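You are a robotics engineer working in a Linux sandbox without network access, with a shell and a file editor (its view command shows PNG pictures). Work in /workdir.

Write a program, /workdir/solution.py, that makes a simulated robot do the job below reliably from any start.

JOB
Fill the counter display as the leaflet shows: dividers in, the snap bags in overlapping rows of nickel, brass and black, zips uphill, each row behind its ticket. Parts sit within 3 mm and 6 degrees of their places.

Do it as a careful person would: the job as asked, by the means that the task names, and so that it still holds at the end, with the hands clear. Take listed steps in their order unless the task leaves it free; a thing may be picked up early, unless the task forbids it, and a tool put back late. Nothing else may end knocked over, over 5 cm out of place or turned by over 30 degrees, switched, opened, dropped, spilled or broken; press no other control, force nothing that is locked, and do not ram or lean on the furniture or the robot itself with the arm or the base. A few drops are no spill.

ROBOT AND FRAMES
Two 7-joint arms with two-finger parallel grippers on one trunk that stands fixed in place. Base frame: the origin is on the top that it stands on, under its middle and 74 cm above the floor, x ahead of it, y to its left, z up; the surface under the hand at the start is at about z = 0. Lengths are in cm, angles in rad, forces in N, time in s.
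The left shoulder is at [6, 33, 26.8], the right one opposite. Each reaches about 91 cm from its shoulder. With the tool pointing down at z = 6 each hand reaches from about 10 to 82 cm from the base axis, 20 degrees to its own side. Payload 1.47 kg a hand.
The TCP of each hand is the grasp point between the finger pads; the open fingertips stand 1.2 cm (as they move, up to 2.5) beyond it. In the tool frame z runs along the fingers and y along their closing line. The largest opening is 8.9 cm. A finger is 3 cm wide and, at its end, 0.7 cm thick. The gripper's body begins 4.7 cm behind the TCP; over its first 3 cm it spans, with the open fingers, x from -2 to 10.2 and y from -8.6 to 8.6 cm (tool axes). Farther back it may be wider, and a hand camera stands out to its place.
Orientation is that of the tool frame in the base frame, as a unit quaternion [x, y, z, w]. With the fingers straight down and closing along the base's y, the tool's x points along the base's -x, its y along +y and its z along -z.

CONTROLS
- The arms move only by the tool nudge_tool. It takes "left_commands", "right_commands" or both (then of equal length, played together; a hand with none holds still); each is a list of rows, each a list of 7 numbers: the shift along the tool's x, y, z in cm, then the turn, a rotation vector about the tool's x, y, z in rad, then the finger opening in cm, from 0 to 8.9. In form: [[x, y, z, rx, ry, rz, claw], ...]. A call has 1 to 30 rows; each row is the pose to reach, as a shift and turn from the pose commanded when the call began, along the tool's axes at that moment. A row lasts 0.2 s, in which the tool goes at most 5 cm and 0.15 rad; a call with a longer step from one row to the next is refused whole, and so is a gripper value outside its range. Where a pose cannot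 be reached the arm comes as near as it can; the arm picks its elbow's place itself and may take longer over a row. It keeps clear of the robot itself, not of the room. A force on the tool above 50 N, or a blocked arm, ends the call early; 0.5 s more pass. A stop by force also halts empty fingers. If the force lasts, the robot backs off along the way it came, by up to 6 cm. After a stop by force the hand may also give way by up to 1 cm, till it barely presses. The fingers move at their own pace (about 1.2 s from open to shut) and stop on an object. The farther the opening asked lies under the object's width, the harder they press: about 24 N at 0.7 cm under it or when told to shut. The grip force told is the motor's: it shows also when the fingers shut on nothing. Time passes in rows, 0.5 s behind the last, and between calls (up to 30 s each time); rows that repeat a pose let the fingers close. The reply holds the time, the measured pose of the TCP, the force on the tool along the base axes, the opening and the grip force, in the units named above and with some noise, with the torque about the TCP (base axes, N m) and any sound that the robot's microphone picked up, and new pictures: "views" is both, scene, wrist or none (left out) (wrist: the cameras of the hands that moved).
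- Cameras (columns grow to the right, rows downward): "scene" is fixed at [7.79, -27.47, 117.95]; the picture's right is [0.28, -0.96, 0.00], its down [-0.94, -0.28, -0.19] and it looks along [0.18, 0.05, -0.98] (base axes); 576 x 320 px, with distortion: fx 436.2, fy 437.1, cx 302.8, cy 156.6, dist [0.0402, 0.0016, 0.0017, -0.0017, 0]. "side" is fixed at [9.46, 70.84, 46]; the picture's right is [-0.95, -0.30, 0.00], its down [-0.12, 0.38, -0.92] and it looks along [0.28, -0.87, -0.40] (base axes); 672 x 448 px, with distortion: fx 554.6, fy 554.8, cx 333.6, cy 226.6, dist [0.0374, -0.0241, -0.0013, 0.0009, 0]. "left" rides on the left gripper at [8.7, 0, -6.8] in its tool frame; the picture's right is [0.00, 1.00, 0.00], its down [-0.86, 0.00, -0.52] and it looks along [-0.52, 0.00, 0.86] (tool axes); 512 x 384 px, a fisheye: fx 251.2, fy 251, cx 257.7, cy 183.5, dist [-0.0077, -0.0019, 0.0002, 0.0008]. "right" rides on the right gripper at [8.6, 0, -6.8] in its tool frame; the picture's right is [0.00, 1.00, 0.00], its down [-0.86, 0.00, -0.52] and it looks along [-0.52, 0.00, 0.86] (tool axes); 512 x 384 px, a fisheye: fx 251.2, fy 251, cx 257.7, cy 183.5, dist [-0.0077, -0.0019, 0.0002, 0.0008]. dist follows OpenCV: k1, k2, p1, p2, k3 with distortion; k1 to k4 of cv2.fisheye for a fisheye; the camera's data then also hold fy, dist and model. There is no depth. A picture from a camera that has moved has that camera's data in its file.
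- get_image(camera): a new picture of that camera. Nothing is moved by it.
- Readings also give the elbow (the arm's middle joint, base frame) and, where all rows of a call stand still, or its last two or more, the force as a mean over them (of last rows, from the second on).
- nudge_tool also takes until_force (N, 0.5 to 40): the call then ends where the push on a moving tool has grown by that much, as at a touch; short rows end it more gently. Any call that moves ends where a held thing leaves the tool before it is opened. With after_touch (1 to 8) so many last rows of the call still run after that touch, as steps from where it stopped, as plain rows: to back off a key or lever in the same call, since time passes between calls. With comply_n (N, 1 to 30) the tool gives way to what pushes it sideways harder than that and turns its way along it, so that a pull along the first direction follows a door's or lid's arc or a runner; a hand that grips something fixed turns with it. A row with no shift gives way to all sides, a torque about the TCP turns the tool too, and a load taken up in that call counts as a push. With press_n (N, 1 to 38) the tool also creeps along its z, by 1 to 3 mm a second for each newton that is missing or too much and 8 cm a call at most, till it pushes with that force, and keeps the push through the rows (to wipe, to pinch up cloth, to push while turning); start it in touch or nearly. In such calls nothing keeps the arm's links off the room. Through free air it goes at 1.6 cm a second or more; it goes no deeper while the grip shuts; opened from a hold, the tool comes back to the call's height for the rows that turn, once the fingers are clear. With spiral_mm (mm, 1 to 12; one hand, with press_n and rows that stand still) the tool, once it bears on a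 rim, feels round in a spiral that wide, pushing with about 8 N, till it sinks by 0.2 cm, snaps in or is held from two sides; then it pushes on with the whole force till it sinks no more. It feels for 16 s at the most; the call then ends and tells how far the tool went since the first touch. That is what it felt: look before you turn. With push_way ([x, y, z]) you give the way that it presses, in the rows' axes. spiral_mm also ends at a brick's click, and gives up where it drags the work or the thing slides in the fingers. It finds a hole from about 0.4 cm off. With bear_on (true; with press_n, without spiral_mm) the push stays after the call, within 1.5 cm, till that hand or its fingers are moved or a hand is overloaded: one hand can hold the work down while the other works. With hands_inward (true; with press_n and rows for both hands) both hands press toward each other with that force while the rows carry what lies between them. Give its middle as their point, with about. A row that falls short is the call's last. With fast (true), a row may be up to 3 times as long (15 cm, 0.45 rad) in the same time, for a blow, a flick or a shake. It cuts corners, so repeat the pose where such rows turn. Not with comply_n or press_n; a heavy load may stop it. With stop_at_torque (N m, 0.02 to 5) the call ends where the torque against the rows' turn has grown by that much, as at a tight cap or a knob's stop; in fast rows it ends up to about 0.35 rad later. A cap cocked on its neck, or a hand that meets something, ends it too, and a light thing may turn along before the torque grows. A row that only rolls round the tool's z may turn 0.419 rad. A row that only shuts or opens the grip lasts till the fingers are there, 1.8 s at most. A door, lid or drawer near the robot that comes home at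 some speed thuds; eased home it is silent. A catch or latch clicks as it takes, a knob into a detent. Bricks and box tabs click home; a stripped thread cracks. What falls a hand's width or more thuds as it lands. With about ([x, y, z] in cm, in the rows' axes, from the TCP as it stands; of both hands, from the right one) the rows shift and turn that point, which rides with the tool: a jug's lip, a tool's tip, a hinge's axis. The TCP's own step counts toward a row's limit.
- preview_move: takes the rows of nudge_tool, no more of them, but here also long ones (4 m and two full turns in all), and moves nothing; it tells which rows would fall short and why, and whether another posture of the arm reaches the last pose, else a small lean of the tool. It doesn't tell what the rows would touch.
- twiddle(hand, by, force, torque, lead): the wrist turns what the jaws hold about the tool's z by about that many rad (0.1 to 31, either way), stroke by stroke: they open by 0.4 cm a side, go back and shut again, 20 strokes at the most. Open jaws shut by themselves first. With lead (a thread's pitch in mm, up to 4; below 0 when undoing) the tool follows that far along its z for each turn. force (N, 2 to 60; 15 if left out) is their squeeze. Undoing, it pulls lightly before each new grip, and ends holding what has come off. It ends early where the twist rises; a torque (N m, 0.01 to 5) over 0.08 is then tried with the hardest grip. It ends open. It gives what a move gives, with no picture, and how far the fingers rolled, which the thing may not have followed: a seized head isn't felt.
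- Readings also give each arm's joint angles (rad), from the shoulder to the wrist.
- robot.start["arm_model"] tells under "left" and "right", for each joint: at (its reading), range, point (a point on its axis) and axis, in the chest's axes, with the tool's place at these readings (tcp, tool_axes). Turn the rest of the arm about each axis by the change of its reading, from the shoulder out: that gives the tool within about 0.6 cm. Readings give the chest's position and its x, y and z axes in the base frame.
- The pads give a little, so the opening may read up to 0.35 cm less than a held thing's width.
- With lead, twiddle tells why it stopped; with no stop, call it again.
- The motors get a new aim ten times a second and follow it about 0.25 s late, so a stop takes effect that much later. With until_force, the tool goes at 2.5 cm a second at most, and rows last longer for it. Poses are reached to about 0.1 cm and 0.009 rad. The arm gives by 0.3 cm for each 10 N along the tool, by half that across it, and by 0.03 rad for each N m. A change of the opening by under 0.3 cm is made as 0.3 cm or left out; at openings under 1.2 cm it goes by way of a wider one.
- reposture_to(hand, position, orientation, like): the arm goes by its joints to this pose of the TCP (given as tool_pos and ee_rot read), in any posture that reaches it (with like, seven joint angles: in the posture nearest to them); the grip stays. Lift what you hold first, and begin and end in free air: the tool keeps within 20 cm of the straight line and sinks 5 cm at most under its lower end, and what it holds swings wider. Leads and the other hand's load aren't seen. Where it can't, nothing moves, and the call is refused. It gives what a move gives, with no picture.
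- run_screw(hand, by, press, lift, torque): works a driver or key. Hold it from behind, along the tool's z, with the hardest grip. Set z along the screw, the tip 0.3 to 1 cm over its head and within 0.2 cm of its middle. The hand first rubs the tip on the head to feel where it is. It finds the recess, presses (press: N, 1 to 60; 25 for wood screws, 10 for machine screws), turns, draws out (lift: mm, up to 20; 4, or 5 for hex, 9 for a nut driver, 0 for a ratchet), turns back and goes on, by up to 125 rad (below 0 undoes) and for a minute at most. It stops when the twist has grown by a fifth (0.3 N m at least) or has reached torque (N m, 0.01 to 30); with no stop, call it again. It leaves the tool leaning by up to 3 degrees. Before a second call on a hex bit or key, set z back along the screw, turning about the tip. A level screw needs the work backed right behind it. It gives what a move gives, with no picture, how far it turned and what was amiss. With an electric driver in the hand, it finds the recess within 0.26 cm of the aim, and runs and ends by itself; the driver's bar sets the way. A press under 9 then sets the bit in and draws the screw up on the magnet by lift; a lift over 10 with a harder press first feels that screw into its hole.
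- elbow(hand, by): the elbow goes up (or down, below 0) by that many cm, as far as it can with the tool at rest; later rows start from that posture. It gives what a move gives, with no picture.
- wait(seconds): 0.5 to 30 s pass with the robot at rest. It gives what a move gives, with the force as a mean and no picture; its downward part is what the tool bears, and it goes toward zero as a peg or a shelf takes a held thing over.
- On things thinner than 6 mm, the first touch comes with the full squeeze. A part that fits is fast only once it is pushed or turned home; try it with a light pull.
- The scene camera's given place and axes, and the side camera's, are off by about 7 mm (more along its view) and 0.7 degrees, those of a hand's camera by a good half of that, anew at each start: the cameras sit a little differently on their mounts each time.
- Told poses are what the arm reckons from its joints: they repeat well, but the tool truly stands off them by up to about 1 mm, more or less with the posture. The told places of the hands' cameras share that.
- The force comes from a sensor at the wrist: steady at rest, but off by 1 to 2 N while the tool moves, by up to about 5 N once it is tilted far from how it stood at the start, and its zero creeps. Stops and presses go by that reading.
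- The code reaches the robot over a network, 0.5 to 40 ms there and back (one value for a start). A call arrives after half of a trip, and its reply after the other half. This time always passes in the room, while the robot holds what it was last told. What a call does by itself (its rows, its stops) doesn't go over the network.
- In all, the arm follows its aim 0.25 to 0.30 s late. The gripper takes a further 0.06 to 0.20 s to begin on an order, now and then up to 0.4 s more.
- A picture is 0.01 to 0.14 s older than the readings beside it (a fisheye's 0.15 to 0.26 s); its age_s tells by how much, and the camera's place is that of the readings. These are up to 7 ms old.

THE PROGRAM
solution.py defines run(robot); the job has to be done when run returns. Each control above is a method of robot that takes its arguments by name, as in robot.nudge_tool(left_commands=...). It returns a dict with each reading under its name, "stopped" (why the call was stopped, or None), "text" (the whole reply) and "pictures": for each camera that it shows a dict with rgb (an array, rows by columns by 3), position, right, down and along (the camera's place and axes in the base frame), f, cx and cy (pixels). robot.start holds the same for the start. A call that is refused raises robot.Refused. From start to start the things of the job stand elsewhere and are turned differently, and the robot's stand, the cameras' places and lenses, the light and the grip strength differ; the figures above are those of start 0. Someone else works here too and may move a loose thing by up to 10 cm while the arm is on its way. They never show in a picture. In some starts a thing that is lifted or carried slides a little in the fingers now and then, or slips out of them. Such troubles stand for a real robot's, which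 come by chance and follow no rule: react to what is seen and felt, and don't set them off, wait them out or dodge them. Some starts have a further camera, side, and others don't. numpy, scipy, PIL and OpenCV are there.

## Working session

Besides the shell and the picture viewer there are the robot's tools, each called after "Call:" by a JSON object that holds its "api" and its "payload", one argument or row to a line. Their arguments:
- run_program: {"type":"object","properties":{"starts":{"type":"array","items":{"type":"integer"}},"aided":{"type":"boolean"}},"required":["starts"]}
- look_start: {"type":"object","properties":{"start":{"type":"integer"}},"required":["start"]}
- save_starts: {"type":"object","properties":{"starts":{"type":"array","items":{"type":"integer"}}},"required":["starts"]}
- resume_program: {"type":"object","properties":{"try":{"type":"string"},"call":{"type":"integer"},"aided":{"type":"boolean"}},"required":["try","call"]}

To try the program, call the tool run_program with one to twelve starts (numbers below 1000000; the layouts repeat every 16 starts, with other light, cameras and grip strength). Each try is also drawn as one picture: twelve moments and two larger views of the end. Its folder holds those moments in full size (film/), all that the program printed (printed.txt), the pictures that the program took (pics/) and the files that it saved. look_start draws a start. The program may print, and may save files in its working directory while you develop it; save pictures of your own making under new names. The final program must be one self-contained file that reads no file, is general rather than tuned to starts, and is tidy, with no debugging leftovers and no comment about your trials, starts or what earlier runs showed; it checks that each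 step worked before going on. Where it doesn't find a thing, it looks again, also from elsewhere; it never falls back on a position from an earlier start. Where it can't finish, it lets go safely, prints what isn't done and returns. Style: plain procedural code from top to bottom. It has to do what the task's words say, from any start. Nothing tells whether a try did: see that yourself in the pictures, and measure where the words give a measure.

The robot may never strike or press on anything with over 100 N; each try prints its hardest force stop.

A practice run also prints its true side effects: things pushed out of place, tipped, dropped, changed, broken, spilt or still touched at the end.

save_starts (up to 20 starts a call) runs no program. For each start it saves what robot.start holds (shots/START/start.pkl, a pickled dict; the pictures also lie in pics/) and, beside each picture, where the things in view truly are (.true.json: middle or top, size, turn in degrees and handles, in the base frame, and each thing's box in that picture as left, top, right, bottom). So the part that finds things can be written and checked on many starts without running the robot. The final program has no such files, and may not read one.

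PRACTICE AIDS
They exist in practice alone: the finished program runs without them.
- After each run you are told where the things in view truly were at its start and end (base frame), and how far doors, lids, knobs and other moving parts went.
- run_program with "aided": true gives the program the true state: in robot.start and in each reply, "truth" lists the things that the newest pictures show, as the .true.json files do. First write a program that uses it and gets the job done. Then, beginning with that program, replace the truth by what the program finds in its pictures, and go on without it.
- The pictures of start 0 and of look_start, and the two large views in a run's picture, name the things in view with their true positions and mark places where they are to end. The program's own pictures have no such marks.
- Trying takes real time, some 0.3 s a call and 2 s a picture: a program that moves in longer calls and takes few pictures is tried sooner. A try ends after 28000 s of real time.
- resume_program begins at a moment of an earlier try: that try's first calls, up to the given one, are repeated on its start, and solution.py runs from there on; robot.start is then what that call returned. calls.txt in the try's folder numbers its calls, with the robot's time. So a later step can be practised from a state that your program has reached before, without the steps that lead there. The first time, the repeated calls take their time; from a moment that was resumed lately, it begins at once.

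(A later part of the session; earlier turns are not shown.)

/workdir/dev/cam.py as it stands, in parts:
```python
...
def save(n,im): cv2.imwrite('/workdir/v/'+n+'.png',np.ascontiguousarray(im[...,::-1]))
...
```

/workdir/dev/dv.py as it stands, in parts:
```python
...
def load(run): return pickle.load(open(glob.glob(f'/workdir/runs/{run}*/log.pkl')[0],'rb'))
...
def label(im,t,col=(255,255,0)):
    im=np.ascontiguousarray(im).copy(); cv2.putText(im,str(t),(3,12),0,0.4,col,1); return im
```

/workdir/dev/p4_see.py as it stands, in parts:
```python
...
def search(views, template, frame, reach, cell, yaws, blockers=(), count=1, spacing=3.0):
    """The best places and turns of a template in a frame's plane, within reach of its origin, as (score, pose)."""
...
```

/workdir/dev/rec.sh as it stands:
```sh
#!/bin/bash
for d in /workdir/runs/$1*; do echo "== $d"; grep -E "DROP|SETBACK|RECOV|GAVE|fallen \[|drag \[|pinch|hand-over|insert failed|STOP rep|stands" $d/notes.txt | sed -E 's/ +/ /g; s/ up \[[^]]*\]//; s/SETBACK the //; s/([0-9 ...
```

```bash
cd /workdir; for s in 160 161 162 163 164 165 166 167 168 169 170 171; do echo "== $s"; grep -E "misfit" runs/042_start$s/notes.txt | sed -E 's/ +/ /g; s/\[ /[/g; s/^\[([0-9]+)\|[0-9]+\] misfit/\1/; s/ TRUE//; s/\[-?0.00 -?0.00 /[/; s/ -?0.00\]/]/' | head -14 | tr '\n' ';' | cut -c1-520; echo; done; diff <(sed -n '/^def deliver/,/^def set_down/p;/^def let_go/,/^def held/p;/^def pick/,/^def press_top/p' dev_bak9/p5_job.py) <(sed -n '/^def deliver/,/^def set_down/p;/^def let_go/,/^def held/p;/^def pick/,/^def press_top/p' dev/p5_job.py)
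```

```text
== 160
20 0.64 [0.20 0.45] [3.00] ;24 0.49 [-0.05 0.65] [2.00] ;28 0.67 [0.10 0.55] [-1.00] ;32 0.46 [-0.25 0.35] [1.00] ;36 0.53 [0.60 0.65] [1.00] ;40 0.49 [-0.15 0.40] [1.00] ;44 0.47 [0.40 0.25] [-1.00] ;48 0.62 [0.20 0.55] [3.00] ;59 0.50 [0.15 -0.15] [1.00] ;

== 161
20 0.52 [-0.05 0.10] [-1.00] ;27 0.12 [0.90 -1.15] [14.00] ;35 0.37 [-1.15 0.40] [8.00] ;49 0.29 [-0.30 -0.40] [-3.00] ;53 0.02 [1.15 -1.10] [-8.00] ;66 0.04 [-0.45 -0.25] [3.00] ;79 0.25 [-0.05 -1.15] [8.00] ;88 0.03 [1.15 -1.15] [-11.00] ;105 0.07 [-0.20 1.15] [0.00] ;120 0.57 [0.45 0.05] [1.00] ;125 0.37 [-0.55 -0.50] [7.00] ;133 0.44 [0.95 0.10] [-11.00] ;154 0.01 [0.75 -1.10] [1.00] ;

== 162
23 0.64 [-0.15 0.65] [-1.00] ;27 0.56 [-0.00 0.55] [1.00] ;31 0.08 [-0.05 -0.90] [-11.00] ;82 0.05 [1.15 -0.95] [-6.00] ;105 0.55 [-0.15 -0.15] [-5.00] ;111 0.50 [-0.35 -0.20] [6.00] ;116 0.58 [-0.75 0.55] [-3.00] ;131 0.57 [-0.50 0.65] [-1.00] ;135 0.11 [-1.15 -0.15] [2.00] ;145 0.54 [0.25 -0.15] [4.00] ;151 0.45 [-0.20 0.30] [1.00] ;155 0.58 [-0.15 0.55] [-1.00] ;159 0.37 [-0.55 1.05] [11.00] ;

== 163
20 0.68 [-0.15 0.55] [2.00] ;24 0.47 [0.05 0.65] [1.00] ;28 0.64 [-0.15 0.45] [-2.00] ;32 0.46 [-0.45 0.55] [1.00] ;36 0.53 [-0.05 0.60] [1.00] ;40 0.45 [-0.45 0.45] [1.00] ;45 0.51 [0.00 -0.25] [-5.00] ;49 0.55 [-0.10 0.65] [-1.00] ;54 0.54 [-0.10 0.30] [4.00] ;

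== 164
43 0.15 [-1.15 -0.60] [7.00] ;

== 165
20 0.69 [0.30 0.50] [2.00] ;24 0.60 [0.05 0.60] [1.00] ;28 0.64 [0.20 0.50] [1.00] ;32 0.02 [-0.95 1.10] [11.00] ;47 0.06 [-1.00 1.15] [-4.00] ;72 0.46 [0.75 0.40] [1.00] ;

== 166
20 0.64 [0.45 0.45] [1.00] ;24 0.56 [0.20 0.50] [-2.00] ;28 0.60 [-0.20 0.40] [-3.00] ;32 0.45 [-0.55 0.40] [1.00] ;37 0.00 [0.50 1.15] [-6.00] ;52 0.58 [-0.05 0.65] [-1.00] ;56 0.12 [0.80 0.45] [0.00] ;69 0.05 [1.15 -1.15] [-9.00] ;96 0.07 [1.15 1.15] [6.00] ;103 0.03 [1.10 1.15] [-11.00] ;123 0.03 [1.15 1.15] [-3.00] ;146 0.06 [1.15 1.15] [-3.00] ;

== 167
20 0.64 [-0.50 0.45] [1.00] ;24 0.46 [0.00 0.65] [1.00] ;28 0.57 [0.10 0.60] [-3.00] ;32 0.46 [0.50 0.35] [1.00] ;37 0.49 [-0.05 0.65] [1.00] ;41 0.49 [-0.25 0.45] [1.00] ;45 0.47 [0.30 0.25] [1.00] ;51 0.57 [0.15 0.60] [1.00] ;58 0.46 [-0.25 0.35] [1.00] ;

== 168
20 0.70 [0.30 0.55] [1.00] ;24 0.45 [-0.10 0.60] [-1.00] ;31 0.50 [-0.35 -0.05] [-2.00] ;37 0.48 [-0.30 0.45] [2.00] ;41 0.56 [-0.35 0.75] [-1.00] ;46 0.49 [-0.30 0.45] [-1.00] ;51 0.47 [0.35 0.40] [1.00] ;59 0.03 [-0.90 0.80] [-13.00] ;

== 169
27 0.63 [0.40 0.45] [1.00] ;31 0.50 [0.05 0.65] [1.00] ;35 0.59 [0.35 0.55] [1.00] ;40 0.41 [0.40 0.50] [3.00] ;50 0.52 [-0.35 0.60] [-1.00] ;54 0.50 [-0.30 0.35] [0.00] ;59 0.50 [-0.95 0.50] [9.00] ;77 0.47 [0.10 0.25] [1.00] ;87 0.45 [-0.05 0.75] [3.00] ;91 0.48 [-0.35 0.20] [1.00] ;

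== 170
20 0.68 [0.00 0.60] [1.00] ;24 0.06 [1.15 1.15] [-14.00] ;39 0.46 [0.10 0.70] [2.00] ;43 0.61 [-0.25 0.50] [-3.00] ;47 0.46 [-0.10 0.45] [2.00] ;51 0.50 [0.00 0.65] [-1.00] ;55 0.52 [-0.20 -0.25] [-4.00] ;59 0.55 [-0.05 -0.15] [-5.00] ;63 0.59 [-0.10 0.60] [-3.00] ;70 0.51 [0.20 0.25] [-1.00] ;

== 171
20 0.52 [0.15 -0.10] [3.00] ;27 0.53 [0.45 0.65] [1.00] ;36 0.06 [1.15 -1.15] [-7.00] ;47 0.62 [0.55 0.55] [1.00] ;51 0.45 [-0.20 0.40] [1.00] ;56 0.15 [-0.05 -1.15] [14.00] ;83 0.36 [-0.15 0.80] [1.00] ;87 0.07 [1.15 1.15] [-7.00] ;103 0.50 [-0.50 0.40] [1.00] ;107 0.04 [-1.15 -0.10] [4.00] ;120 0.46 [-0.15 0.35] [1.00] ;125 0.64 [0.00 0.60] [1.00] ;164 0.57 [0.45 0.50] [-3.00] ;

12c12
<     opening = part['release'] + 0.3 if part['failures'] % 2 else part['open']
---
>     opening = part['open'][part['failures'] % 2]
25c25
<     if lower(st, hand, at, 5) > 0.6 or not grasp(st, part, hand):
---
>     if lower(st, hand, at, 5) > 0.6 + source[0][2] / 5 or not grasp(st, part, hand):
52,53c52
<         load = placed(chain(view['tool'], seen), part['solid'])
<         if not track_display(st, view, [load], 0.5 if part['kind'] == 'bag' else 1.0):
---
>         if not track_display(st, view, solids_of([(part, seen)], view['tool']), 0.5 if part['kind'] == 'bag' else 1.0):
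60,103c59
< def press_home(st, part, hand, target):
<     """Let go of a plate and press on its top with one fingertip. Returns how far it stands too high."""
<     here = st['aim'][hand]
<     tips = apply(here, hand_points(0.0))[:, 2].min()
<     if tips < WALL_Z:
<         slide(st, hand, shifted(here, (WALL_Z - tips) * Z), 0.3)
<     aside = 0.35 * here[1][:, 1] * np.sign(here[1][:, 1] @ (here[0] - st['arms'][hand]['base']))
<     top = shifted(here, (target[0][2] + part['top'] - tips) * Z)
<     st['load'] = None
<     set_gap(st, hand, part['release'])
<     rise(st, hand, top[0][2] + 1.6, 1.0)
<     set_gap(st, hand, 0.0)
<     slide(st, hand, shifted(top, aside + 0.9 * Z), 0.4)
<     high = lower(st, hand, shifted(top, aside - 0.8 * Z), 4) - 0.8
<     note('  stands high by %.2f' % high)  #dbg
<     slide(st, hand, shifted(top, (2.0 + max(high, 0)) * Z), 1.0)
<     if high < -0.45:
<         st['dropped'] = flat_pose(*here[0][:2], 0)
<         raise Setback(f"the {part['name']} has fallen over")
<     return high
< 
< 
< def insert(st, part, hand, hold, target):
<     """Lower a plate into its slot, a little to one side after another if it catches."""
<     for shift in part['tries']:
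<         at = hover(st, part, hand, hold, chain(target, ([*shift, 0], np.eye(3))), [part['way in'][0][1]])
<         *way, seat = [shifted(at, st['display'][1] @ [0, back, height]) for back, height in part['way in']]
<         if all(lower(st, hand, goal, 3.5) < 0.4 for goal in way[1:]):
<             if lower(st, hand, seat, 3.5) > part['allowed'] and part['kind'] == 'ticket':
<                 feel_for_slot(st, hand)
<             held, load = st['aim'][hand], st['load']
<             if held[0][2] - seat[0][2] < part['allowed']:
<                 if press_home(st, part, hand, target) < 0.35:
<                     return
<                 set_gap(st, hand, part['release'])
<                 lower(st, hand, held, 4)
<                 set_gap(st, hand, part['shut'])
<                 st['load'] = load
<         note('  insert failed', shift)  #dbg
<         rise(st, hand, way[0][0][2], 0.5)
<     raise Setback(f"the {part['name']} won't go into its slot")
< 
< 
< def deliver(st, part, hand, hold, target):
---
> def press_top(st, hand, top, force):
106d61
<     if part['kind'] == 'bag':
108,109d62
<         at = hover(st, part, hand, hold, target)
<         if not slide(st, hand, shifted(at, 4 * Z), 1.5) or lower(st, hand, at, 4) > 1.5:
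112d64
<             raise Setback(f"something is in the way of the {part['name']}")
114,115d65
<         let_go(st, hand, part['release'])
<     else:
118,119d67
<         insert(st, part, hand, hold, target)
<         rise(st, hand, st['aim'][hand][0][2] + HOVER - 2)
123,125d70
< 
< 
< def set_down(st, hand, pose):
127,537d71
<     """Put the load down with the tool at the pose or, if the hand can't get there, right below it."""
<     load = st['load']
<     rise(st, hand, pose[0][2] + HOVER)
<     if not travel(st, hand, shifted(pose, HOVER * Z), reach_for(st, hand, pose, load['release'], 0)):
<         pose = shifted(st['aim'][hand], (pose[0][2] - st['aim'][hand][0][2]) * Z)
<     lower(st, hand, pose, 4)
<     let_go(st, hand, load['release'])
<     return level(pose)
< 
< 
< def put_back(st):
<     """Put the load, if there is one, back where it came from."""
<     try:
<         if st['load']:
<             st['dropped'] = set_down(st, st['working'], st['load']['from'])
<     except Setback:
<         pass
< 
< 
< def relay(st, part, source, targets):
<     """Carry a bag to a bare place from which it can be taken to a target. Returns its new pose, or None."""
<     places = [pose for kind, pose in st['emptied'] if kind['kind'] == 'bag' and apart(pose[0], source[0]) > 9]
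<     for place in sorted(places, key=lambda p: apart(p[0], source[0])):
<         ends = [(0, chain(invert(st['display']), pose)) for pose in (place, turned(place, np.pi))
<                 if choose(st, part, pose, targets)]
<         plan = choose(st, part, source, ends, HANDS)
<         view = plan and look_any(st, place[0], 22)
<         if view and bare(view, place) > 0.93:
<             hold, place = pick(st, part, source, plan), chain(st['display'], plan[3])
<             note('  relay to', place[0])  #dbg
<             set_down(st, plan[0], chain(place, invert(hold)))
<             return place
<     return None
< 
< 
< def drag(st, source, height, goals):
<     """Draw a lying part, with the fingertips on it, to the first goal within reach. Returns that goal, or None."""
<     presses = [grip_on(heading, pitch, (0, 0, height), 2.42) for pitch in (0, 0.12, 0.3, -0.3)
<                for heading in np.arange(8) * np.pi / 4]
<     for goal, hand in ((goal, hand) for goal in goals for hand in (st['main'], other(st['main']))):
<         for press in presses:
<             at = chain(source, press)
<             options = postures(st, hand, [shifted(at, HOVER * Z), at, chain(goal, press)], 0.0)
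<             if options:
<                 take_over(st, hand)
<                 set_gap(st, hand, 0.0)
<                 if travel(st, hand, shifted(at, HOVER * Z), options):
<                     lower(st, hand, shifted(at, -0.6 * Z), 3)
<                     note('  drag', goal[0] - source[0], st['aim'][hand][0] - at[0], st['now'][hand + '_contact_force'])  #dbg
<                     slide(st, hand, chain(goal, chain(invert(source), st['aim'][hand])), 0.3, press_n=6)
<                     note('  dragged', pose_now(st, hand)[0] - at[0], st['now'][hand + '_contact_force'])  #dbg
<                     st['aim'][hand] = pose_now(st, hand)
<                     let_go(st, hand, 0.0)
<                     return level(goal)
<     return None
< 
< 
< def bag_goals(st, part, source, targets):
<     """Places near a bag where there is room to grasp it, the best first."""
<     goals = [shifted(source, length * way) for length in (4, 6.5) for way in RING]
<     goals.sort(key=lambda goal: -bare(st['view'], goal) - 0.05 * min(clearance(goal[0] + Z, tall_solids(st)), 9))
<     return [goal for goal in goals[:12] if choose(st, part, goal, targets)][:5] or goals[:2]
< 
< 
< # ---------------------------------------------------------------- things that have fallen
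< 
< def find_bag(st, part, place):
<     """The pose of a bag that lies near a place, on the table or on top of something, or None."""
<     shape, top = part['fallen'], look_any(st, place, 30)
<     seated = [apply(st['display'], spot[0]) for kind, spot in st['done']
<               if kind['kind'] == 'bag' and COLOUR[kind['finish']] == COLOUR[part['finish']]]
<     found = top and search([top], shape['pattern'], flat_pose(*place[:2], 0, 2), 16, 0.2, part['yaws'], tall_solids(st), 8)
<     found = [(score - apart(pose[0], place) / 50, pose) for score, pose in found or []
<              if score > 0.4 and all(apart(pose[0], spot) > 3.2 for spot in seated)]
<     note('  stray?', ['%.2f (%.0f,%.0f)' % (s, *p[0][:2]) for s, p in found])  #dbg
<     for _, rough in sorted(found, key=lambda f: -f[0])[:3]:
<         views = [look_any(st, rough[0], 21, yaw_of(rough[1]) + side * np.pi / 2 + np.array([0, -0.4, 0.4]), -0.1)
<                  for side in (-1, 1)]
<         views = [top] + [view for view in views if view]
<         score, pose = max((search(views, shape['pattern'], shifted(rough, height * Z), 2, 0.1, degrees(-9, 9, 3))[0]
<                            for height in np.arange(-1.8, 4.5, 0.4)), key=lambda f: f[0])
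<         note('  stray level %.2f' % score, pose[0], np.degrees(yaw_of(pose[1])).round(), truth_list(part))  #dbg
<         if score > 0.4:
<             return pose
<     return None
< 
< 
< def all_round(st, place):
<     """Slanting pictures of a place from four sides."""
<     views = []
<     for hand in (st['main'], other(st['main'])):
<         if len(views) < 3:
<             sides = [look(st, hand, place + 2 * Z, 25, side * np.pi / 2 + np.array([0, -0.4, 0.4]), 0.0) for side in range(4)]
<             views += [view for view in sides if view]
<     return views
< 
< 
< def find_plate(st, part, place):
<     """The pose of a plate that has fallen near a place, whichever way it lies or stands, or None."""
<     seated = [placed(chain(st['display'], spot), kind['solid']) for kind, spot in st['done'] if kind['kind'] != 'bag']
<     for _ in range(2):
<         views = st['around'] = all_round(st, place * [1, 1, 0])
<         roughs = views and search_space(views, part['fallen']['pattern'], place, st['dice'], tall_solids(st) + seated)
<         fits = [fit_plate(part, views, rough) for rough in roughs[:8]]
<         fits = [(sure - apart(pose[0], place) / 60, pose) for sure, pose in fits
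<                 if sure > 0.55 and clearance(pose[0], seated) > 0]
<         if not fits:
<             return None
<         pose = max(fits, key=lambda f: f[0])[1]
<         note('  fallen', pose[0], 'up', pose[1][:, 1], 'normal', pose[1][:, 2], truth_list(part))  #dbg
<         if apart(pose[0], place) < 8:
<             break
<         place = pose[0]
<     return shifted(level(pose), 0.12 * Z) if pose[0][2] < 0.33 and pose[1][2, 2] > 0.98 else pose
< 
< 
< def clutter(st, points):
<     """From 0 to 1, how much there is on the table at the points, by the two pictures that show it barest."""
<     return 1 - np.sort(np.nan_to_num([values_at(view, BARE, points) for view in st['around']]), 0)[-2:].mean(0)
< 
< 
< def finger_places(part, at):
<     """Where the open fingers come down beside a fallen part."""
<     span = part['fallen']['span']
<     aside = span / 2 + np.array([0.6, 1.0, 1.4])
<     points = apply(at, corners(np.linspace(-1.4, 1.4, 5), np.r_[-aside, aside], (fingertip(span) - 0.6,)))
<     return points - (points[:, 2:] - points[:, 2].min()) * Z
< 
< 
< def plate_goals(st, part, pose):
<     """Places near a lying plate with bare table on the way and beside its edges, the best first; with a turn, if need be."""
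<     points, _, weights = part['fallen']['pattern']
<     body = apply(pose, points[weights > 0]) * [1, 1, 0]
<     own = [solid((body + np.r_[0.2 * RING - Z, 0.2 * RING + Z][:, None]).reshape(-1, 3))]
<     grips = [chain(pose, grip) for _, grip in part['fallen']['pinches']]
<     fingers = np.array([finger_places(part, at) for at in grips]) * [1, 1, 0]
<     reachable = pose[1][2, 2] < 0.95 or any(reach_for(st, st['main'], at, 7.4, 5.6) for at in grips)
< 
<     def cost(shift):
<         swept, beside = (np.where(distances(p[..., None, :], own)[0] < 0.5, 0.25, clutter(st, p))
<                          for p in (body + np.linspace(shift / 5, shift, 5)[:, None], fingers + shift))
<         downhill = np.clip(2 * pose[1][:, 2] @ shift / np.linalg.norm(shift), -0.5, 0.3)
<         return 2 * swept.mean() + beside.mean(1).min() + np.linalg.norm(shift) / 40 - downhill
< 
<     shifts = sorted((length * way for length in (2, 3.5, 5, 7) for way in RING), key=cost)
<     note('  goals', ['%s %.2f' % (s[:2], cost(s)) for s in shifts[:3]])  #dbg
<     return [flat_pose(*(pose[0] + shift)[:2], 0 if reachable else 0.8, pose[0][2]) for shift in shifts[:4]]
< 
< 
< def in_display(st, place):
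<     return (np.abs(apply(invert(st['display']), place)[:2]) < (12.6, 11.4)).all()
< 
< 
< def pinches(st, part, pose):
<     """Ways to pinch a fallen part with nothing else between the fingers, as (hand, grip, tool's pose, postures)."""
<     span = part['fallen']['span']
<     swept = corners(np.linspace(-1.5, 1.5, 7), np.linspace(-span / 2 - 1.5, span / 2 + 1.5, 40), (fingertip(span),))
<     walls = [placed(st['display'], wall) for wall in DISPLAY_SOLIDS[1:5]]
<     walls += [placed(chain(st['display'], spot), kind['solid']) for kind, spot in st['done'] if kind['kind'] != 'bag']
<     ways = []
<     for penalty, grip in part['fallen']['pinches']:
<         at = chain(pose, grip)
<         crowded = 0 if part['kind'] == 'bag' or in_display(st, at[0]) else clutter(st, finger_places(part, at)).mean()
<         while clearance(apply(at, swept), walls) < 0.05:
<             at, penalty = shifted(at, 0.1 * Z), penalty + 0.6
<         for hand in HANDS if crowded < 0.25 + 0.02 * part['failures'] else ():
<             options = reach_for(st, hand, at, span + 1.4, 5.6)
<             if options:
<                 cost = penalty + 8 * crowded + options[0][0] + 2 * (hand != st['main'])
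<                 ways.append((cost + part['failures'] * st['dice'].random() / 2, hand, grip, at, options))
<     return [way[1:] for way in sorted(ways, key=lambda w: w[0])]
< 
< 
< def pinch(st, part, pose, hand, at, options):
<     """Take hold of a fallen part by two opposite edges and lift it. Returns the tool's pose in the part's frame."""
<     span = part['fallen']['span']
<     take_over(st, hand)
<     set_gap(st, hand, span + 1.2)
<     approach(st, hand, at, options)
<     short = lower(st, hand, at, 4)
<     if short > 1.6 or set_gap(st, hand, span - 0.5) < span - part['fallen']['give']:
<         note('  pinch missed %.2f' % short, gap_now(st, hand), st['now'][hand + '_contact_force'])  #dbg
<         let_go(st, hand, span + 1.2)
<         part['missed'] = True
<         raise Setback(f"the fingers missed the {part['name']}")
<     note('  pinched %.2f' % short, gap_now(st, hand), st['now'][hand + '_grip_force'], st['now'][hand + '_contact_force'])  #dbg
<     grip = chain(invert(pose), st['aim'][hand])
<     take_up(st, {**part, 'release': span + 1.0}, hand, apply(invert(grip), part['fallen']['pattern'][0]), st['aim'][hand])
<     lift(st, hand)
<     return grip
< 
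< 
< def backed(pose):
<     return chain(pose, (-9 * Z, np.eye(3)))
< 
< 
< def plan_meeting(st, part, giver, grip, targets):
<     """Where the hands can meet with a plate between them, as (the giver's pose, the other hand's plan, its pose)."""
<     best, least = None, np.inf
<     for x, y, yaw in ((x, y, yaw) for x in (32, 40, 25) for y in (0, -10, 10) for yaw in (0, -0.5, 0.5)):
<         plate = np.array([x, y, 16.0]), turn(Z, yaw + np.pi * (giver == 'left')) @ turn(X, np.pi / 4 - grip[1][1, 2] / 3)
<         offer, upright = chain(plate, grip), chain(plate, part['fallen']['upright'])
<         gives = postures(st, giver, [backed(offer), offer], part['fallen']['span'] + 1.4)
<         plan = gives and gives[0][0] < least and choose(st, part, upright, targets, [other(giver)])
<         takes = plan and postures(st, plan[0], [backed(chain(upright, plan[1])), chain(upright, plan[1])], 4.0)
<         if takes and gives[0][0] + takes[0][0] < least:
<             best, least = (offer, plan, chain(upright, plan[1])), gives[0][0] + takes[0][0]
<         if least < 1:
<             break
<     return best
< 
< 
< def beside_other(st, hand, move):
<     """Make a move of one hand while the other stays where it is."""
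<     joints = joints_now(st, other(hand))
<     tool, pivots, _ = forward(st['arms'][other(hand)], joints)
<     st['tall'].append(solid(np.r_[apply(tool, hand_points(gap_now(st, other(hand)))), pivots[3:] + 5 * Z, pivots[3:] - 5 * Z]))
<     st['working'], index = hand, len(st['tall']) - 1
<     done = move()
<     del st['tall'][index]
<     return done
< 
< 
< def hand_over(st, part, giver, offer, plan, take):
<     """Pass a plate that is pinched by its edges to the other hand, which takes it by its faces."""
<     taker, load = plan[0], st['load']
<     if not travel(st, giver, offer, postures(st, giver, [offer, backed(offer)], gap_now(st, giver))):
<         raise Setback(f"the {giver} hand can't get there")
<     st['load'], st['dropped'] = None, flat_pose(*offer[0][:2], 0)
<     set_gap(st, taker, 4.0)
<     options = postures(st, taker, [backed(take), take], 4.0)
<     near = beside_other(st, taker, lambda: travel(st, taker, backed(take), options))
<     taken = near and slide(st, taker, take, 0.8) and grasp(st, part, taker)
<     note('  hand-over', near, taken, gap_now(st, taker), st['now'][taker + '_contact_force'], truth_snap(st, taker, part))  #dbg
<     keeper, leaver = (taker, giver) if taken else (giver, taker)
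<     set_gap(st, leaver, load['release'] if taken else 4.0)
<     if near:
<         slide(st, leaver, backed(st['aim'][leaver]), 1.5)
<     beside_other(st, leaver, lambda: park(st, leaver))
<     st['working'] = keeper
<     if not taken:
<         st['load'] = load
<         raise Setback(f"the {taker} hand can't take the {part['name']} over")
<     homes = [pose for kind, pose in st['emptied'] if kind['name'] == part['name']] or [chain(st['display'], plan[3])]
<     take_up(st, part, taker, apply(invert(plan[1]), part['points']), chain(homes[0], plan[1]))
< 
< 
< def stand_up(st, part, pose, targets):
<     """Bring a lying plate to one of the targets, by way of both hands, or else draw it to where there is more room.
< 
<     Returns that target, or None."""
<     ready = pose[1][2, 2] > 0.8 and (in_display(st, pose[0]) or not part['missed'])
<     for giver, grip, at, options in pinches(st, part, pose) if ready else ():
<         meeting = other(giver) in st['hands'] and plan_meeting(st, part, giver, grip, targets)
<         if meeting:
<             offer, plan, take = meeting
<             taker = plan[0]
<             if taker not in st['calibrated']:
<                 calibrate_hand(st, taker)
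<             depth = (pinch(st, part, pose, giver, at, options)[0] - grip[0]) @ grip[1][:, 2]
<             hand_over(st, part, giver, chain(offer, (depth * Z, np.eye(3))), plan, take)
<             deliver(st, part, taker, invert(plan[1]), plan[3])
<             return plan[3]
<     goal = drag(st, flat_pose(*pose[0][:2], 0, pose[0][2]), 0.15, plate_goals(st, part, pose))
<     st['dropped'], part['missed'] = goal or st['dropped'], False
<     return None
< 
< 
< def take_back(st, part, pose):
<     """Lift a bag off whatever it has fallen on and lay it where a bag has been. Returns its new pose."""
<     places = [turned(place, half) for kind, place in st['emptied'][::-1] if kind['kind'] == 'bag' for half in (0, np.pi)]
<     for hand, _, at, options in pinches(st, part, pose):
<         for place in places:
<             back = chain(shifted(place, Z), chain(invert(pose), at))
<             if apart(place[0], pose[0]) > 8 and reach_for(st, hand, back, 6.2, 5.6):
<                 pinch(st, part, pose, hand, at, options)
<                 set_down(st, hand, back)
<                 return place
<     raise Setback(f"the fallen {part['name']} is out of reach")
< 
< 
< # ---------------------------------------------------------------- the job
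< 
< def sits_right(st, part, spot):
<     """Whether a bag has come to rest on its spot. A plate has been felt to be home."""
<     view = snap(st, st['working'])
<     track_display(st, view, trust=0.5)
<     expected = chain(st['display'], spot)
<     if part['kind'] != 'bag':
<         note('  seated TRUE', truth_in_display(part, spot))  #dbg
<         return True
<     score, pose = fit_pile(view, part, expected, 1.2, 14)
<     shift, rot = chain(invert(expected), pose)
<     note('  misfit %.2f' % score, shift, np.degrees(rotvec(rot)), 'TRUE', truth_in_display(part, spot))  #dbg
<     return score > 0.25 and abs(shift[0]) < 0.65 and abs(shift[1] - 0.35) < 0.8 and abs(yaw_of(rot)) < 0.22
< 
< 
< def bring(st, part, source, plan):
<     if plan[0] not in st['calibrated']:
<         calibrate_hand(st, plan[0])
<     note(part['name'], 'at', source[0], 'plan', plan[0], plan[1][1][:, 2], plan[2][0][1])  #dbg
<     deliver(st, part, plan[0], pick(st, part, source, plan), plan[3])
<     return plan[3]
< 
< 
< def attempt_bag(st, part, targets):
<     """Take a bag one step on from where it is thought to be. Returns the target that it is now on, or None."""
<     fallen = st['dropped'] and find_bag(st, part, st['dropped'][0])
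<     if fallen and fallen[0][2] > 1.5:
<         st['dropped'] = level(fallen)
<         part['near'] = take_back(st, part, fallen)
<         return None
<     st['dropped'] = None
<     source = part['near'] = inspect(st, part, level(fallen or part['near']))
<     plan = source and choose(st, part, source, targets)
<     if plan and part['failures'] % 4 != 3:
<         return bring(st, part, source, plan)
<     if source:
<         part['near'] = ((not plan and relay(st, part, source, targets))
<                         or drag(st, source, 1.7, bag_goals(st, part, source, targets)))
<     return None
< 
< 
< def attempt_plate(st, part, targets):
<     """Take a divider or ticket one step on from where it is thought to be. Returns the target that it is now on, or None."""
<     source = None if st['dropped'] else inspect(st, part, part['near'])
<     if not source:
<         fallen = find_plate(st, part, (st['dropped'] or part['near'])[0])
<         if fallen and fallen[1][2, 1] < 0.66:
<             st['dropped'] = level(fallen)
<             return stand_up(st, part, fallen, targets)
<         source = fallen and chain(fallen, part['fallen']['upright'])
<         in_slot = source[0][2] < 0.6 and source[1][2, 2] > 0.98 if source else st['dropped']
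<         source = (in_slot and inspect(st, part, level(source or part['near']))) or source
<     if source and part['kind'] == 'ticket' and source[1][:, 1] @ source[0] < 0:
<         source = turned(source, np.pi)
<     plan = source and choose(st, part, source, targets)
<     part['near'] = st['dropped'] = plan and level(source)
<     return plan and bring(st, part, source, plan)
< 
< 
< def fill(st, part, spots):
<     """Fetch a part and put it on one of the spots, given as (cost, pose in the display's frame)."""
<     targets = [(cost, chain(spot, (part['lead'] * Y, np.eye(3)))) for cost, spot in spots]
<     attempt = attempt_bag if part['kind'] == 'bag' else attempt_plate
<     part['failures'], part['missed'], st['dropped'] = 0, False, None
<     for guess in guesses(st, part):
<         part['near'], limit = guess, min(part['failures'] + 10, MOST_FAILURES)
<         while part['near'] and part['failures'] < limit:
<             try:
<                 target = attempt(st, part, targets)
<                 if target:
<                     spot = chain(target, (-part['lead'] * Y, np.eye(3)))
<                     if sits_right(st, part, spot):
<                         st['done'].append((part, spot))
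<                         return
<                     st['dropped'] = level(chain(st['display'], spot))
<             except Setback as reason:
<                 note('SETBACK', reason)  #dbg
<                 if 'slipped' in str(reason): after_slip(st, part)  #dbg
<                 put_back(st)
<             part['failures'] += bool(part['near'])
<         if part['failures'] == MOST_FAILURES:
<             break
<     raise Setback(f"no {part['name']} can be found and brought to its place")
< 
< 
< def bag_spot(finish, tier):
<     rot = turn(X, SLOPE)
<     return np.array([LANE_X[finish], RAMP_Y[tier], FLOOR_Z]) + rot @ [0, 3.5, 0.12], rot
< 
< 
< def begin(robot):
<     start = robot.start
<     st = {'robot': robot, 'now': start, 'arms': {h: read_arm(start, h) for h in HANDS}, 'tall': [], 'done': [],
<           'display': None, 'hands': HANDS, 'refused': [], 'emptied': [], 'falls': [], 'calibrated': [], 'surveyed': False, 'working': None, 'load': None, 'dropped': None,
<           'gap': dict.fromkeys(HANDS, 8.9), 'mount': {h: np.zeros(6) for h in HANDS}, 'dice': np.random.default_rng(0)}
<     st['aim'] = {h: pose_now(st, h) for h in HANDS}
<     st['lens'] = {h: chain(invert(st['aim'][h]), make_view(start['pictures'][h])['told']) for h in HANDS}
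<     st['stand'] = stand_solids(st)
<     return st
< 
< 
< def divider_spots(st):
<     free = [x for x in (-SLOT_X, SLOT_X) if all(abs(spot[0][0] - x) > 1 for _, spot in st['done'])]
<     return [(0, flat_pose(x, 0.9, yaw, 0.2)) for x in free for yaw in (np.pi / 2, -np.pi / 2)]
< 
< 
< def ticket_spots(finish):
<     return [(4 * half, flat_pose(LANE_X[finish], POCKET_Y, half * np.pi, 0.2)) for half in (0, 1)]
< 
< 
< def run(robot):
<     st = begin(robot)
<     watch(st)  #dbg
<     try:
<         survey(st)
<         for _ in range(2):
<             fill(st, divider(), divider_spots(st))
<         for tier in (2, 1, 0):
<             for finish in FINISHES:
<                 fill(st, bag(finish, tier), [(0, bag_spot(finish, tier))])
<         for finish in ('brass', 'black', 'nickel'):
<             fill(st, ticket(finish), ticket_spots(finish))
<         park(st, st['working'])
<     except Setback as reason:
<         print('Not finished:', reason)
<     finally:  #dbg
<         finish_log(st)  #dbg
< 
< 
```

```bash
cd /workdir; sed -n '/^def set_gap/,/^def /p;/^def settle/,/^def /p;/^def slide/,/^def /p;/^def rise/,/^def /p' dev/p2_arm.py; grep -n "release" dev_bak9/p4_see.py | cut -c1-200
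```

```text
def settle(st, hand, reply, aim):
    """Take note of a move's outcome. Returns whether the hand got to its aim; raises Setback if it lost its load."""
    st['now'] = reply
    arrived = not reply['stopped'] and np.linalg.norm(aim[0] - pose_now(st, hand)[0]) < 0.6
    st['aim'][hand] = aim if arrived else pose_now(st, hand)
    if st['load'] and ('left the tool' in (reply['stopped'] or '') or gap_now(st, hand) < st['load']['least gap']):
        name, st['load'], st['dropped'] = st['load']['name'], None, flat_pose(*st['aim'][hand][0][:2], 0)
        st['falls'].append((name, st['dropped']))
        raise Setback(f'the {name} slipped out of the fingers')
    return arrived


def rows_to(st, hand, pose, step):
def slide(st, hand, pose, step=3.0, **guard):
    """Move the tool straight to the pose. Returns whether it got there without a stop."""
    while True:
        rows, last = rows_to(st, hand, pose, step)
        aim = chain(st['aim'][hand], (np.array(rows[-1][:3]), rotmat(np.array(rows[-1][3:6]))))
        arrived = settle(st, hand, st['robot'].nudge_tool(**{hand + '_commands': rows}, **guard), aim)
        if last or not arrived:
            return arrived


def can_slide(st, hand, pose):
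def set_gap(st, hand, gap):
    """Open or shut the fingers. Returns the opening that they reach."""
    if gap != st['gap'][hand]:
        st['gap'][hand] = float(gap)
        st['now'] = st['robot'].nudge_tool(**{hand + '_commands': [[0, 0, 0, 0, 0, 0, float(gap)]]})
    return gap_now(st, hand)


def route(st, hand, goal, points):
def rise(st, hand, height, step=3.0):
    here = st['aim'][hand]
    if here[0][2] < height - 0.2:
        slide(st, hand, shifted(here, (height - here[0][2]) * Z), step)


def park(st, hand):
349:            'open': 2.0, 'shut': 0.0, 'widths': (0.245, 0.42), 'release': 1.4, 'camera floor': 6.2, 'lead': 0, 'aside': 0,
380:            'open': 2.0, 'shut': 0.0, 'widths': (0.12, 0.255), 'release': 1.3, 'camera floor': 5.6, 'lead': 0, 'aside': -1.6,
399:            'open': 6.8, 'shut': 4.15, 'widths': (4.35, 5.4), 'release': 5.4, 'camera floor': 6.2, 'lead': 1.0, 'aside': 0,
```

```bash
cd /workdir; ls runs/042_start168/pics | sed -n 50,64p | tr '\n' ' '; ls runs/042_start165/pics | sed -n 60,70p | tr '\n' ' '; sed -n 1,30p dev/dv.py
```

```text
136_right.png 143_right.json 143_right.png 146_right.json 146_right.png 153_right.json 153_right.png 163_right.json 163_right.png 170_right.json 170_right.png 173_right.json 173_right.png 181_right.json 181_right.png 164_right.png 168_right.json 168_right.png 175_right.json 175_right.png 190_right.json 190_right.png 197_right.json 197_right.png 201_right.json 201_right.png import pickle,sys,glob,os,time
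for f in ('p1_geom','p2_arm','p3_cam','p4_see','p5_job'):
    if os.path.exists(f'/workdir/dev/{f}.py'): exec(compile(open(f'/workdir/dev/{f}.py').read(),f,'exec'))
def note(*a): print(*a)
def truth_error(*a): return ""
truth_in_display=truth_held=truth_error
from cam import save,tile,up
np.set_printoptions(suppress=True,linewidth=200,precision=3)
def load(run): return pickle.load(open(glob.glob(f'/workdir/runs/{run}*/log.pkl')[0],'rb'))
def rect(view,pose,xr,yr,res):
    a=np.arange(xr[0],xr[1],res); b=np.arange(yr[1],yr[0],-res)
    P=apply(pose,np.stack(np.broadcast_arrays(a[None,:],b[:,None],0.0),-1))
    m=project(view,P).astype(np.float32)
    return cv2.remap(view['rgb'],m[...,0],m[...,1],cv2.INTER_CUBIC)
def label(im,t,col=(255,255,0)):
    im=np.ascontiguousarray(im).copy(); cv2.putText(im,str(t),(3,12),0,0.4,col,1); return im
```

```bash
cd /workdir/dev; cat > /tmp/a.py <<'E'
from dv import *
ims=[]
for s,idx in ((168,59),(165,32),(164,43),(170,24),(162,31),(166,37)):
    L=load(f'042_start{s}')
    if s==168: print(type(L), (L.keys() if isinstance(L,dict) else len(L)))
    vs=L['views'] if isinstance(L,dict) else L
    v=vs[idx-1]
    ims.append(label(v['rgb'],f'{s}:{idx}'))
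save('a',np.vstack([np.hstack(ims[:3]),np.hstack(ims[3:])]))
E
cp /tmp/a.py t_a.py; python t_a.py; cat dbg.py | head -40
```

```text
<class 'list'> 77


import pickle, time
np.set_printoptions(suppress=True, linewidth=220, precision=2, floatmode='fixed')
LOG = []; TR = {'last': [], 'all': {}, 'st': None}; OUT = []
def note(*a):
    st = TR['st']
    OUT.append('[%d|%.0f] ' % (len(LOG) - 1, st['now']['time_s'] if st else 0) + ' '.join(str(x) for x in a))
    open('notes.txt', 'a').write(OUT[-1] + '\n')
def truth_pose(t):
    return flat_pose(*t['centre'][:2], np.radians(t['yaw']), t['centre'][2])
def _match(part):
    key = {'divider': 'row divider', 'bag': '%s snap bag' % part['finish'], 'ticket': '%s ticket' % part['finish']}[part['kind']]
    return [t for t in TR['last'] if t['name'] == key]
def truth_error(part, pose):
    T = _match(part)
    if not T: return ''
    t = min(T, key=lambda t: apart(t['centre'], pose[0])); P = truth_pose(t)
    if part['kind'] == 'divider': P = turned(P, np.pi / 2)
    d = chain(invert(P), pose)
    return 'err %s %.1f' % (d[0][:2], np.degrees(wrap(yaw_of(d[1]), np.pi)))
def truth_in_display(part, spot):
    T = _match(part); D = [t for t in TR['last'] if t['name'] == 'counter display']
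    if not T or not D: return ''
    D = level(truth_pose(D[0]))
    if abs(wrap(yaw_of(D[1]) - yaw_of(TR['st']['display'][1]))) < 0.02: D = flat_pose(*D[0][:2], yaw_of(TR['st']['display'][1]))
    t = min(T, key=lambda t: apart(apply(invert(D), t['centre']), spot[0])); d = chain(invert(D), truth_pose(t))
    return '%s yaw %.0f tilt %s' % (d[0], np.degrees(yaw_of(d[1])), t['tilt'])
def truth_held(part, expected):
    T = _match(part)
    if not T: return ''
    mid = apply(expected, {'divider': [0, 0, 2.7], 'ticket': [0, 0, 2.2], 'bag': [0, 1.0, 0.9]}[part['kind']])
    t = min(T, key=lambda t: np.linalg.norm(np.array(t['centre']) - mid))
    return '%s tilt %s' % ((np.array(t['centre']) - mid) @ expected[1], t['tilt'])
def watch(st):
    TR['st'] = st; robot = st['robot']; TR['t0'] = time.time()
    def wrapm(name):
        f = getattr(robot, name)
        def g(**k):
            try: r = f(**k)Traceback (most recent call last):
  File "/workdir/dev/t_a.py", line 8, in <module>
    ims.append(label(v['rgb'],f'{s}:{idx}'))
                     ~^^^^^^^
KeyError: 'rgb'
```

```bash
cd /workdir/dev; sed -n 40,70p dbg.py | cut -c1-200; python - <<'E'
from dv import *
L=load('042_start168'); print(L[59].keys())
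E
```

```text
            try: r = f(**k)
            except robot.Refused as e:
                note('REFUSED', name, str(e)[:60], joints_now(st, k['hand']) if 'hand' in k else '', np.array(k.get('like', [])), np.array(k.get('position', []))); raise
            if r.get('stopped') and 'as was asked' not in r['stopped']: note('STOP', name, r['stopped'][:200])
            for l in r.get('text', '').split('\n'):
                if ('short' in l and name != 'preview_move') or 'sound' in l.lower() or 'hear' in l.lower(): note('TEXT', l[:200])
            if name == 'get_image' and 'truth' in r: TR['last'] = r['truth']
            return r
        setattr(robot, name, g)
    for n in ('nudge_tool', 'reposture_to', 'get_image', 'wait', 'preview_move'): wrapm(n)
_snap = snap
def snap(st, hand):
    v = _snap(st, hand)
    LOG.append(dict(view={k: x for k, x in v.items()}, truth=TR['last'], told_tool=pose_now(st, hand), t=st['now']['time_s'], joints=joints_now(st, hand), display=st.get('display')))
    return v
def finish_log(st):
    keep = {k: v for k, v in st.items() if k not in ('robot', 'now', 'views', 'view')}
    pickle.dump(LOG, open('log.pkl', 'wb')); pickle.dump(keep, open('st.pkl', 'wb'))
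    print('real %.0f s, %d pictures, %d done' % (time.time() - TR['t0'], len(LOG), len(st['done'])))
def after_slip(st, part):
    hand = st['working']
    note('SLIP', part['name'], 'tool', pose_now(st, hand)[0], 'lifts', len(st['emptied']))
    st['robot'].wait(seconds=1.0)
    for cam in ('scene', hand):
        r = st['robot'].get_image(camera=cam)
        note('   after', cam, [(t['name'], t['centre'], t['yaw'], t['tilt']) for t in r.get('truth', []) if part['name'].split()[-1] in t['name'] and (part['finish'] or '') in t['name']])
def restore(robot, run, done, hand='right', gap=0.0, emptied=None):
    st = pickle.load(open('/workdir/runs/%s/st.pkl' % run, 'rb')); L = pickle.load(open('/workdir/runs/%s/log.pkl' % run, 'rb'))
    fresh = lambda p: divider() if p['kind'] == 'divider' else ticket(p['finish']) if p['kind'] == 'ticket' else bag(p['finish'])
    st.update(robot=robot, now=robot.start, load=None, refused=[], falls=[], working=hand, done=[(fresh(p), s) for p, s in st['done'][:done]],
              emptied=[(fresh(p), s) for p, s in st['emptied'][:done if emptied is None else emptied]])
dict_keys(['view', 'truth', 'told_tool', 't', 'joints', 'display'])
```

```bash
cd /workdir/dev; sed -i "s/v=vs\[idx-1\]/v=vs[idx]['view']/" t_a.py; python t_a.py
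```

```text
<class 'list'> 77
```

View /workdir/v/a.png

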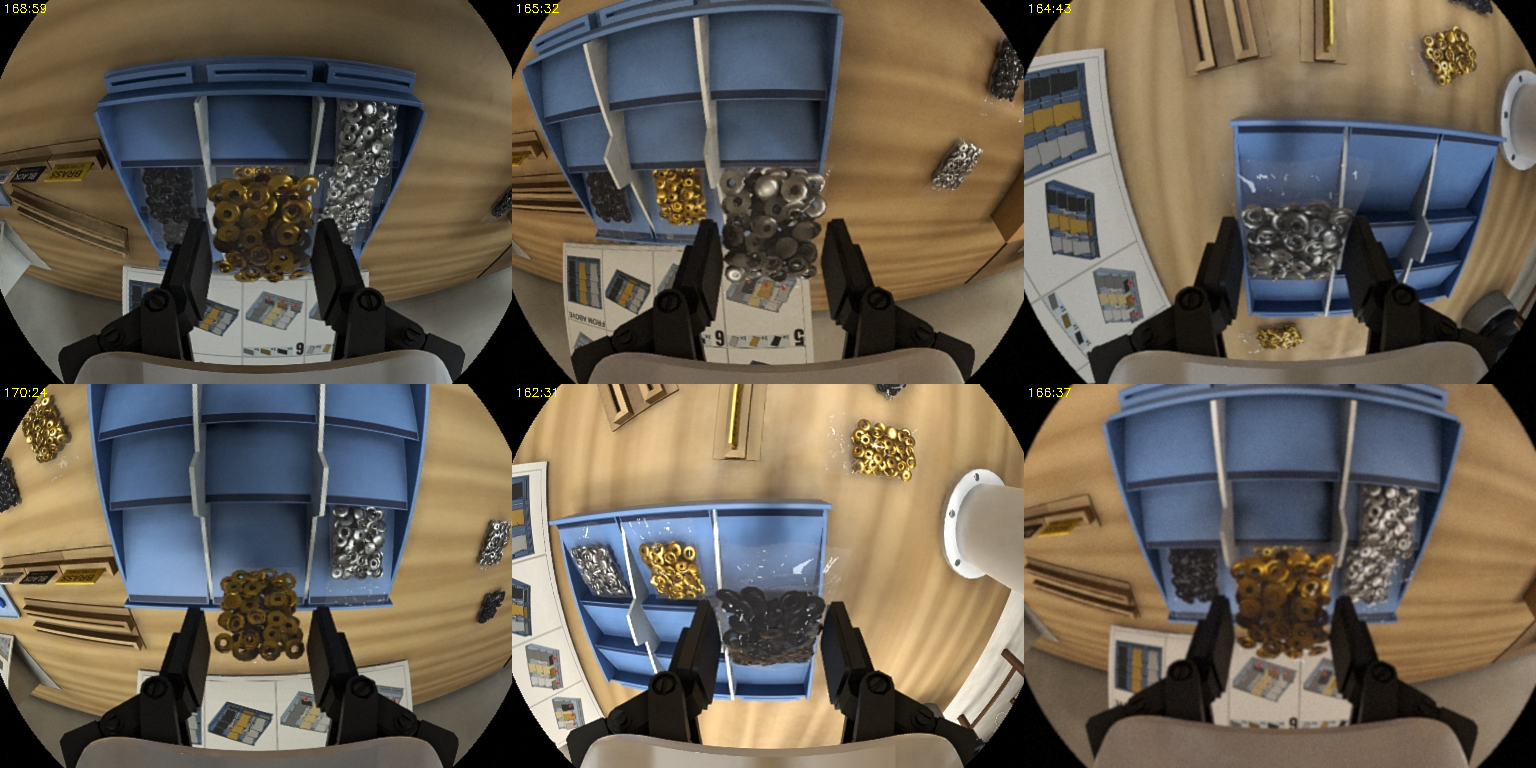

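```bash
cd /workdir; cat > /tmp/b.py <<'E'
import re,glob,collections
def go(pat):
    R=[]
    for f in sorted(glob.glob(pat)):
        g=None
        for l in open(f):
            m=re.search(r'gripped (\S+) (\S+)',l)
            if m: g=(float(m.group(1)),float(m.group(2)))
            m=re.search(r'misfit (\S+) \[\s*(\S+)\s+(\S+)',l)
            if m and g and g[0]>4: R.append((g[0],g[1],float(m.group(1)),float(m.group(2)),f.split('/')[1])); g=None
    return R
for name,pat in (('042','runs/042*/notes.txt'),('028-039','runs/0[23][0-9]*/notes.txt')):
    R=go(pat); print(name,len(R))
    b=collections.defaultdict(list)
    for r in R: b[round(r[0]/0.04)*0.04].append(r[2]<0.25)
    print(' '.join('%.2f:%d/%d'%(k,sum(v),len(v)) for k,v in sorted(b.items())))
    if name!='042': print([r for r in R if r[2]<0.25])
E
python /tmp/b.py
```

```text
042 113
4.72:0/7 4.76:12/52 4.80:10/44 4.84:3/9 4.88:0/1
028-039 311
4.72:0/21 4.76:0/198 4.80:0/83 4.84:0/7 4.88:0/2
[]
```

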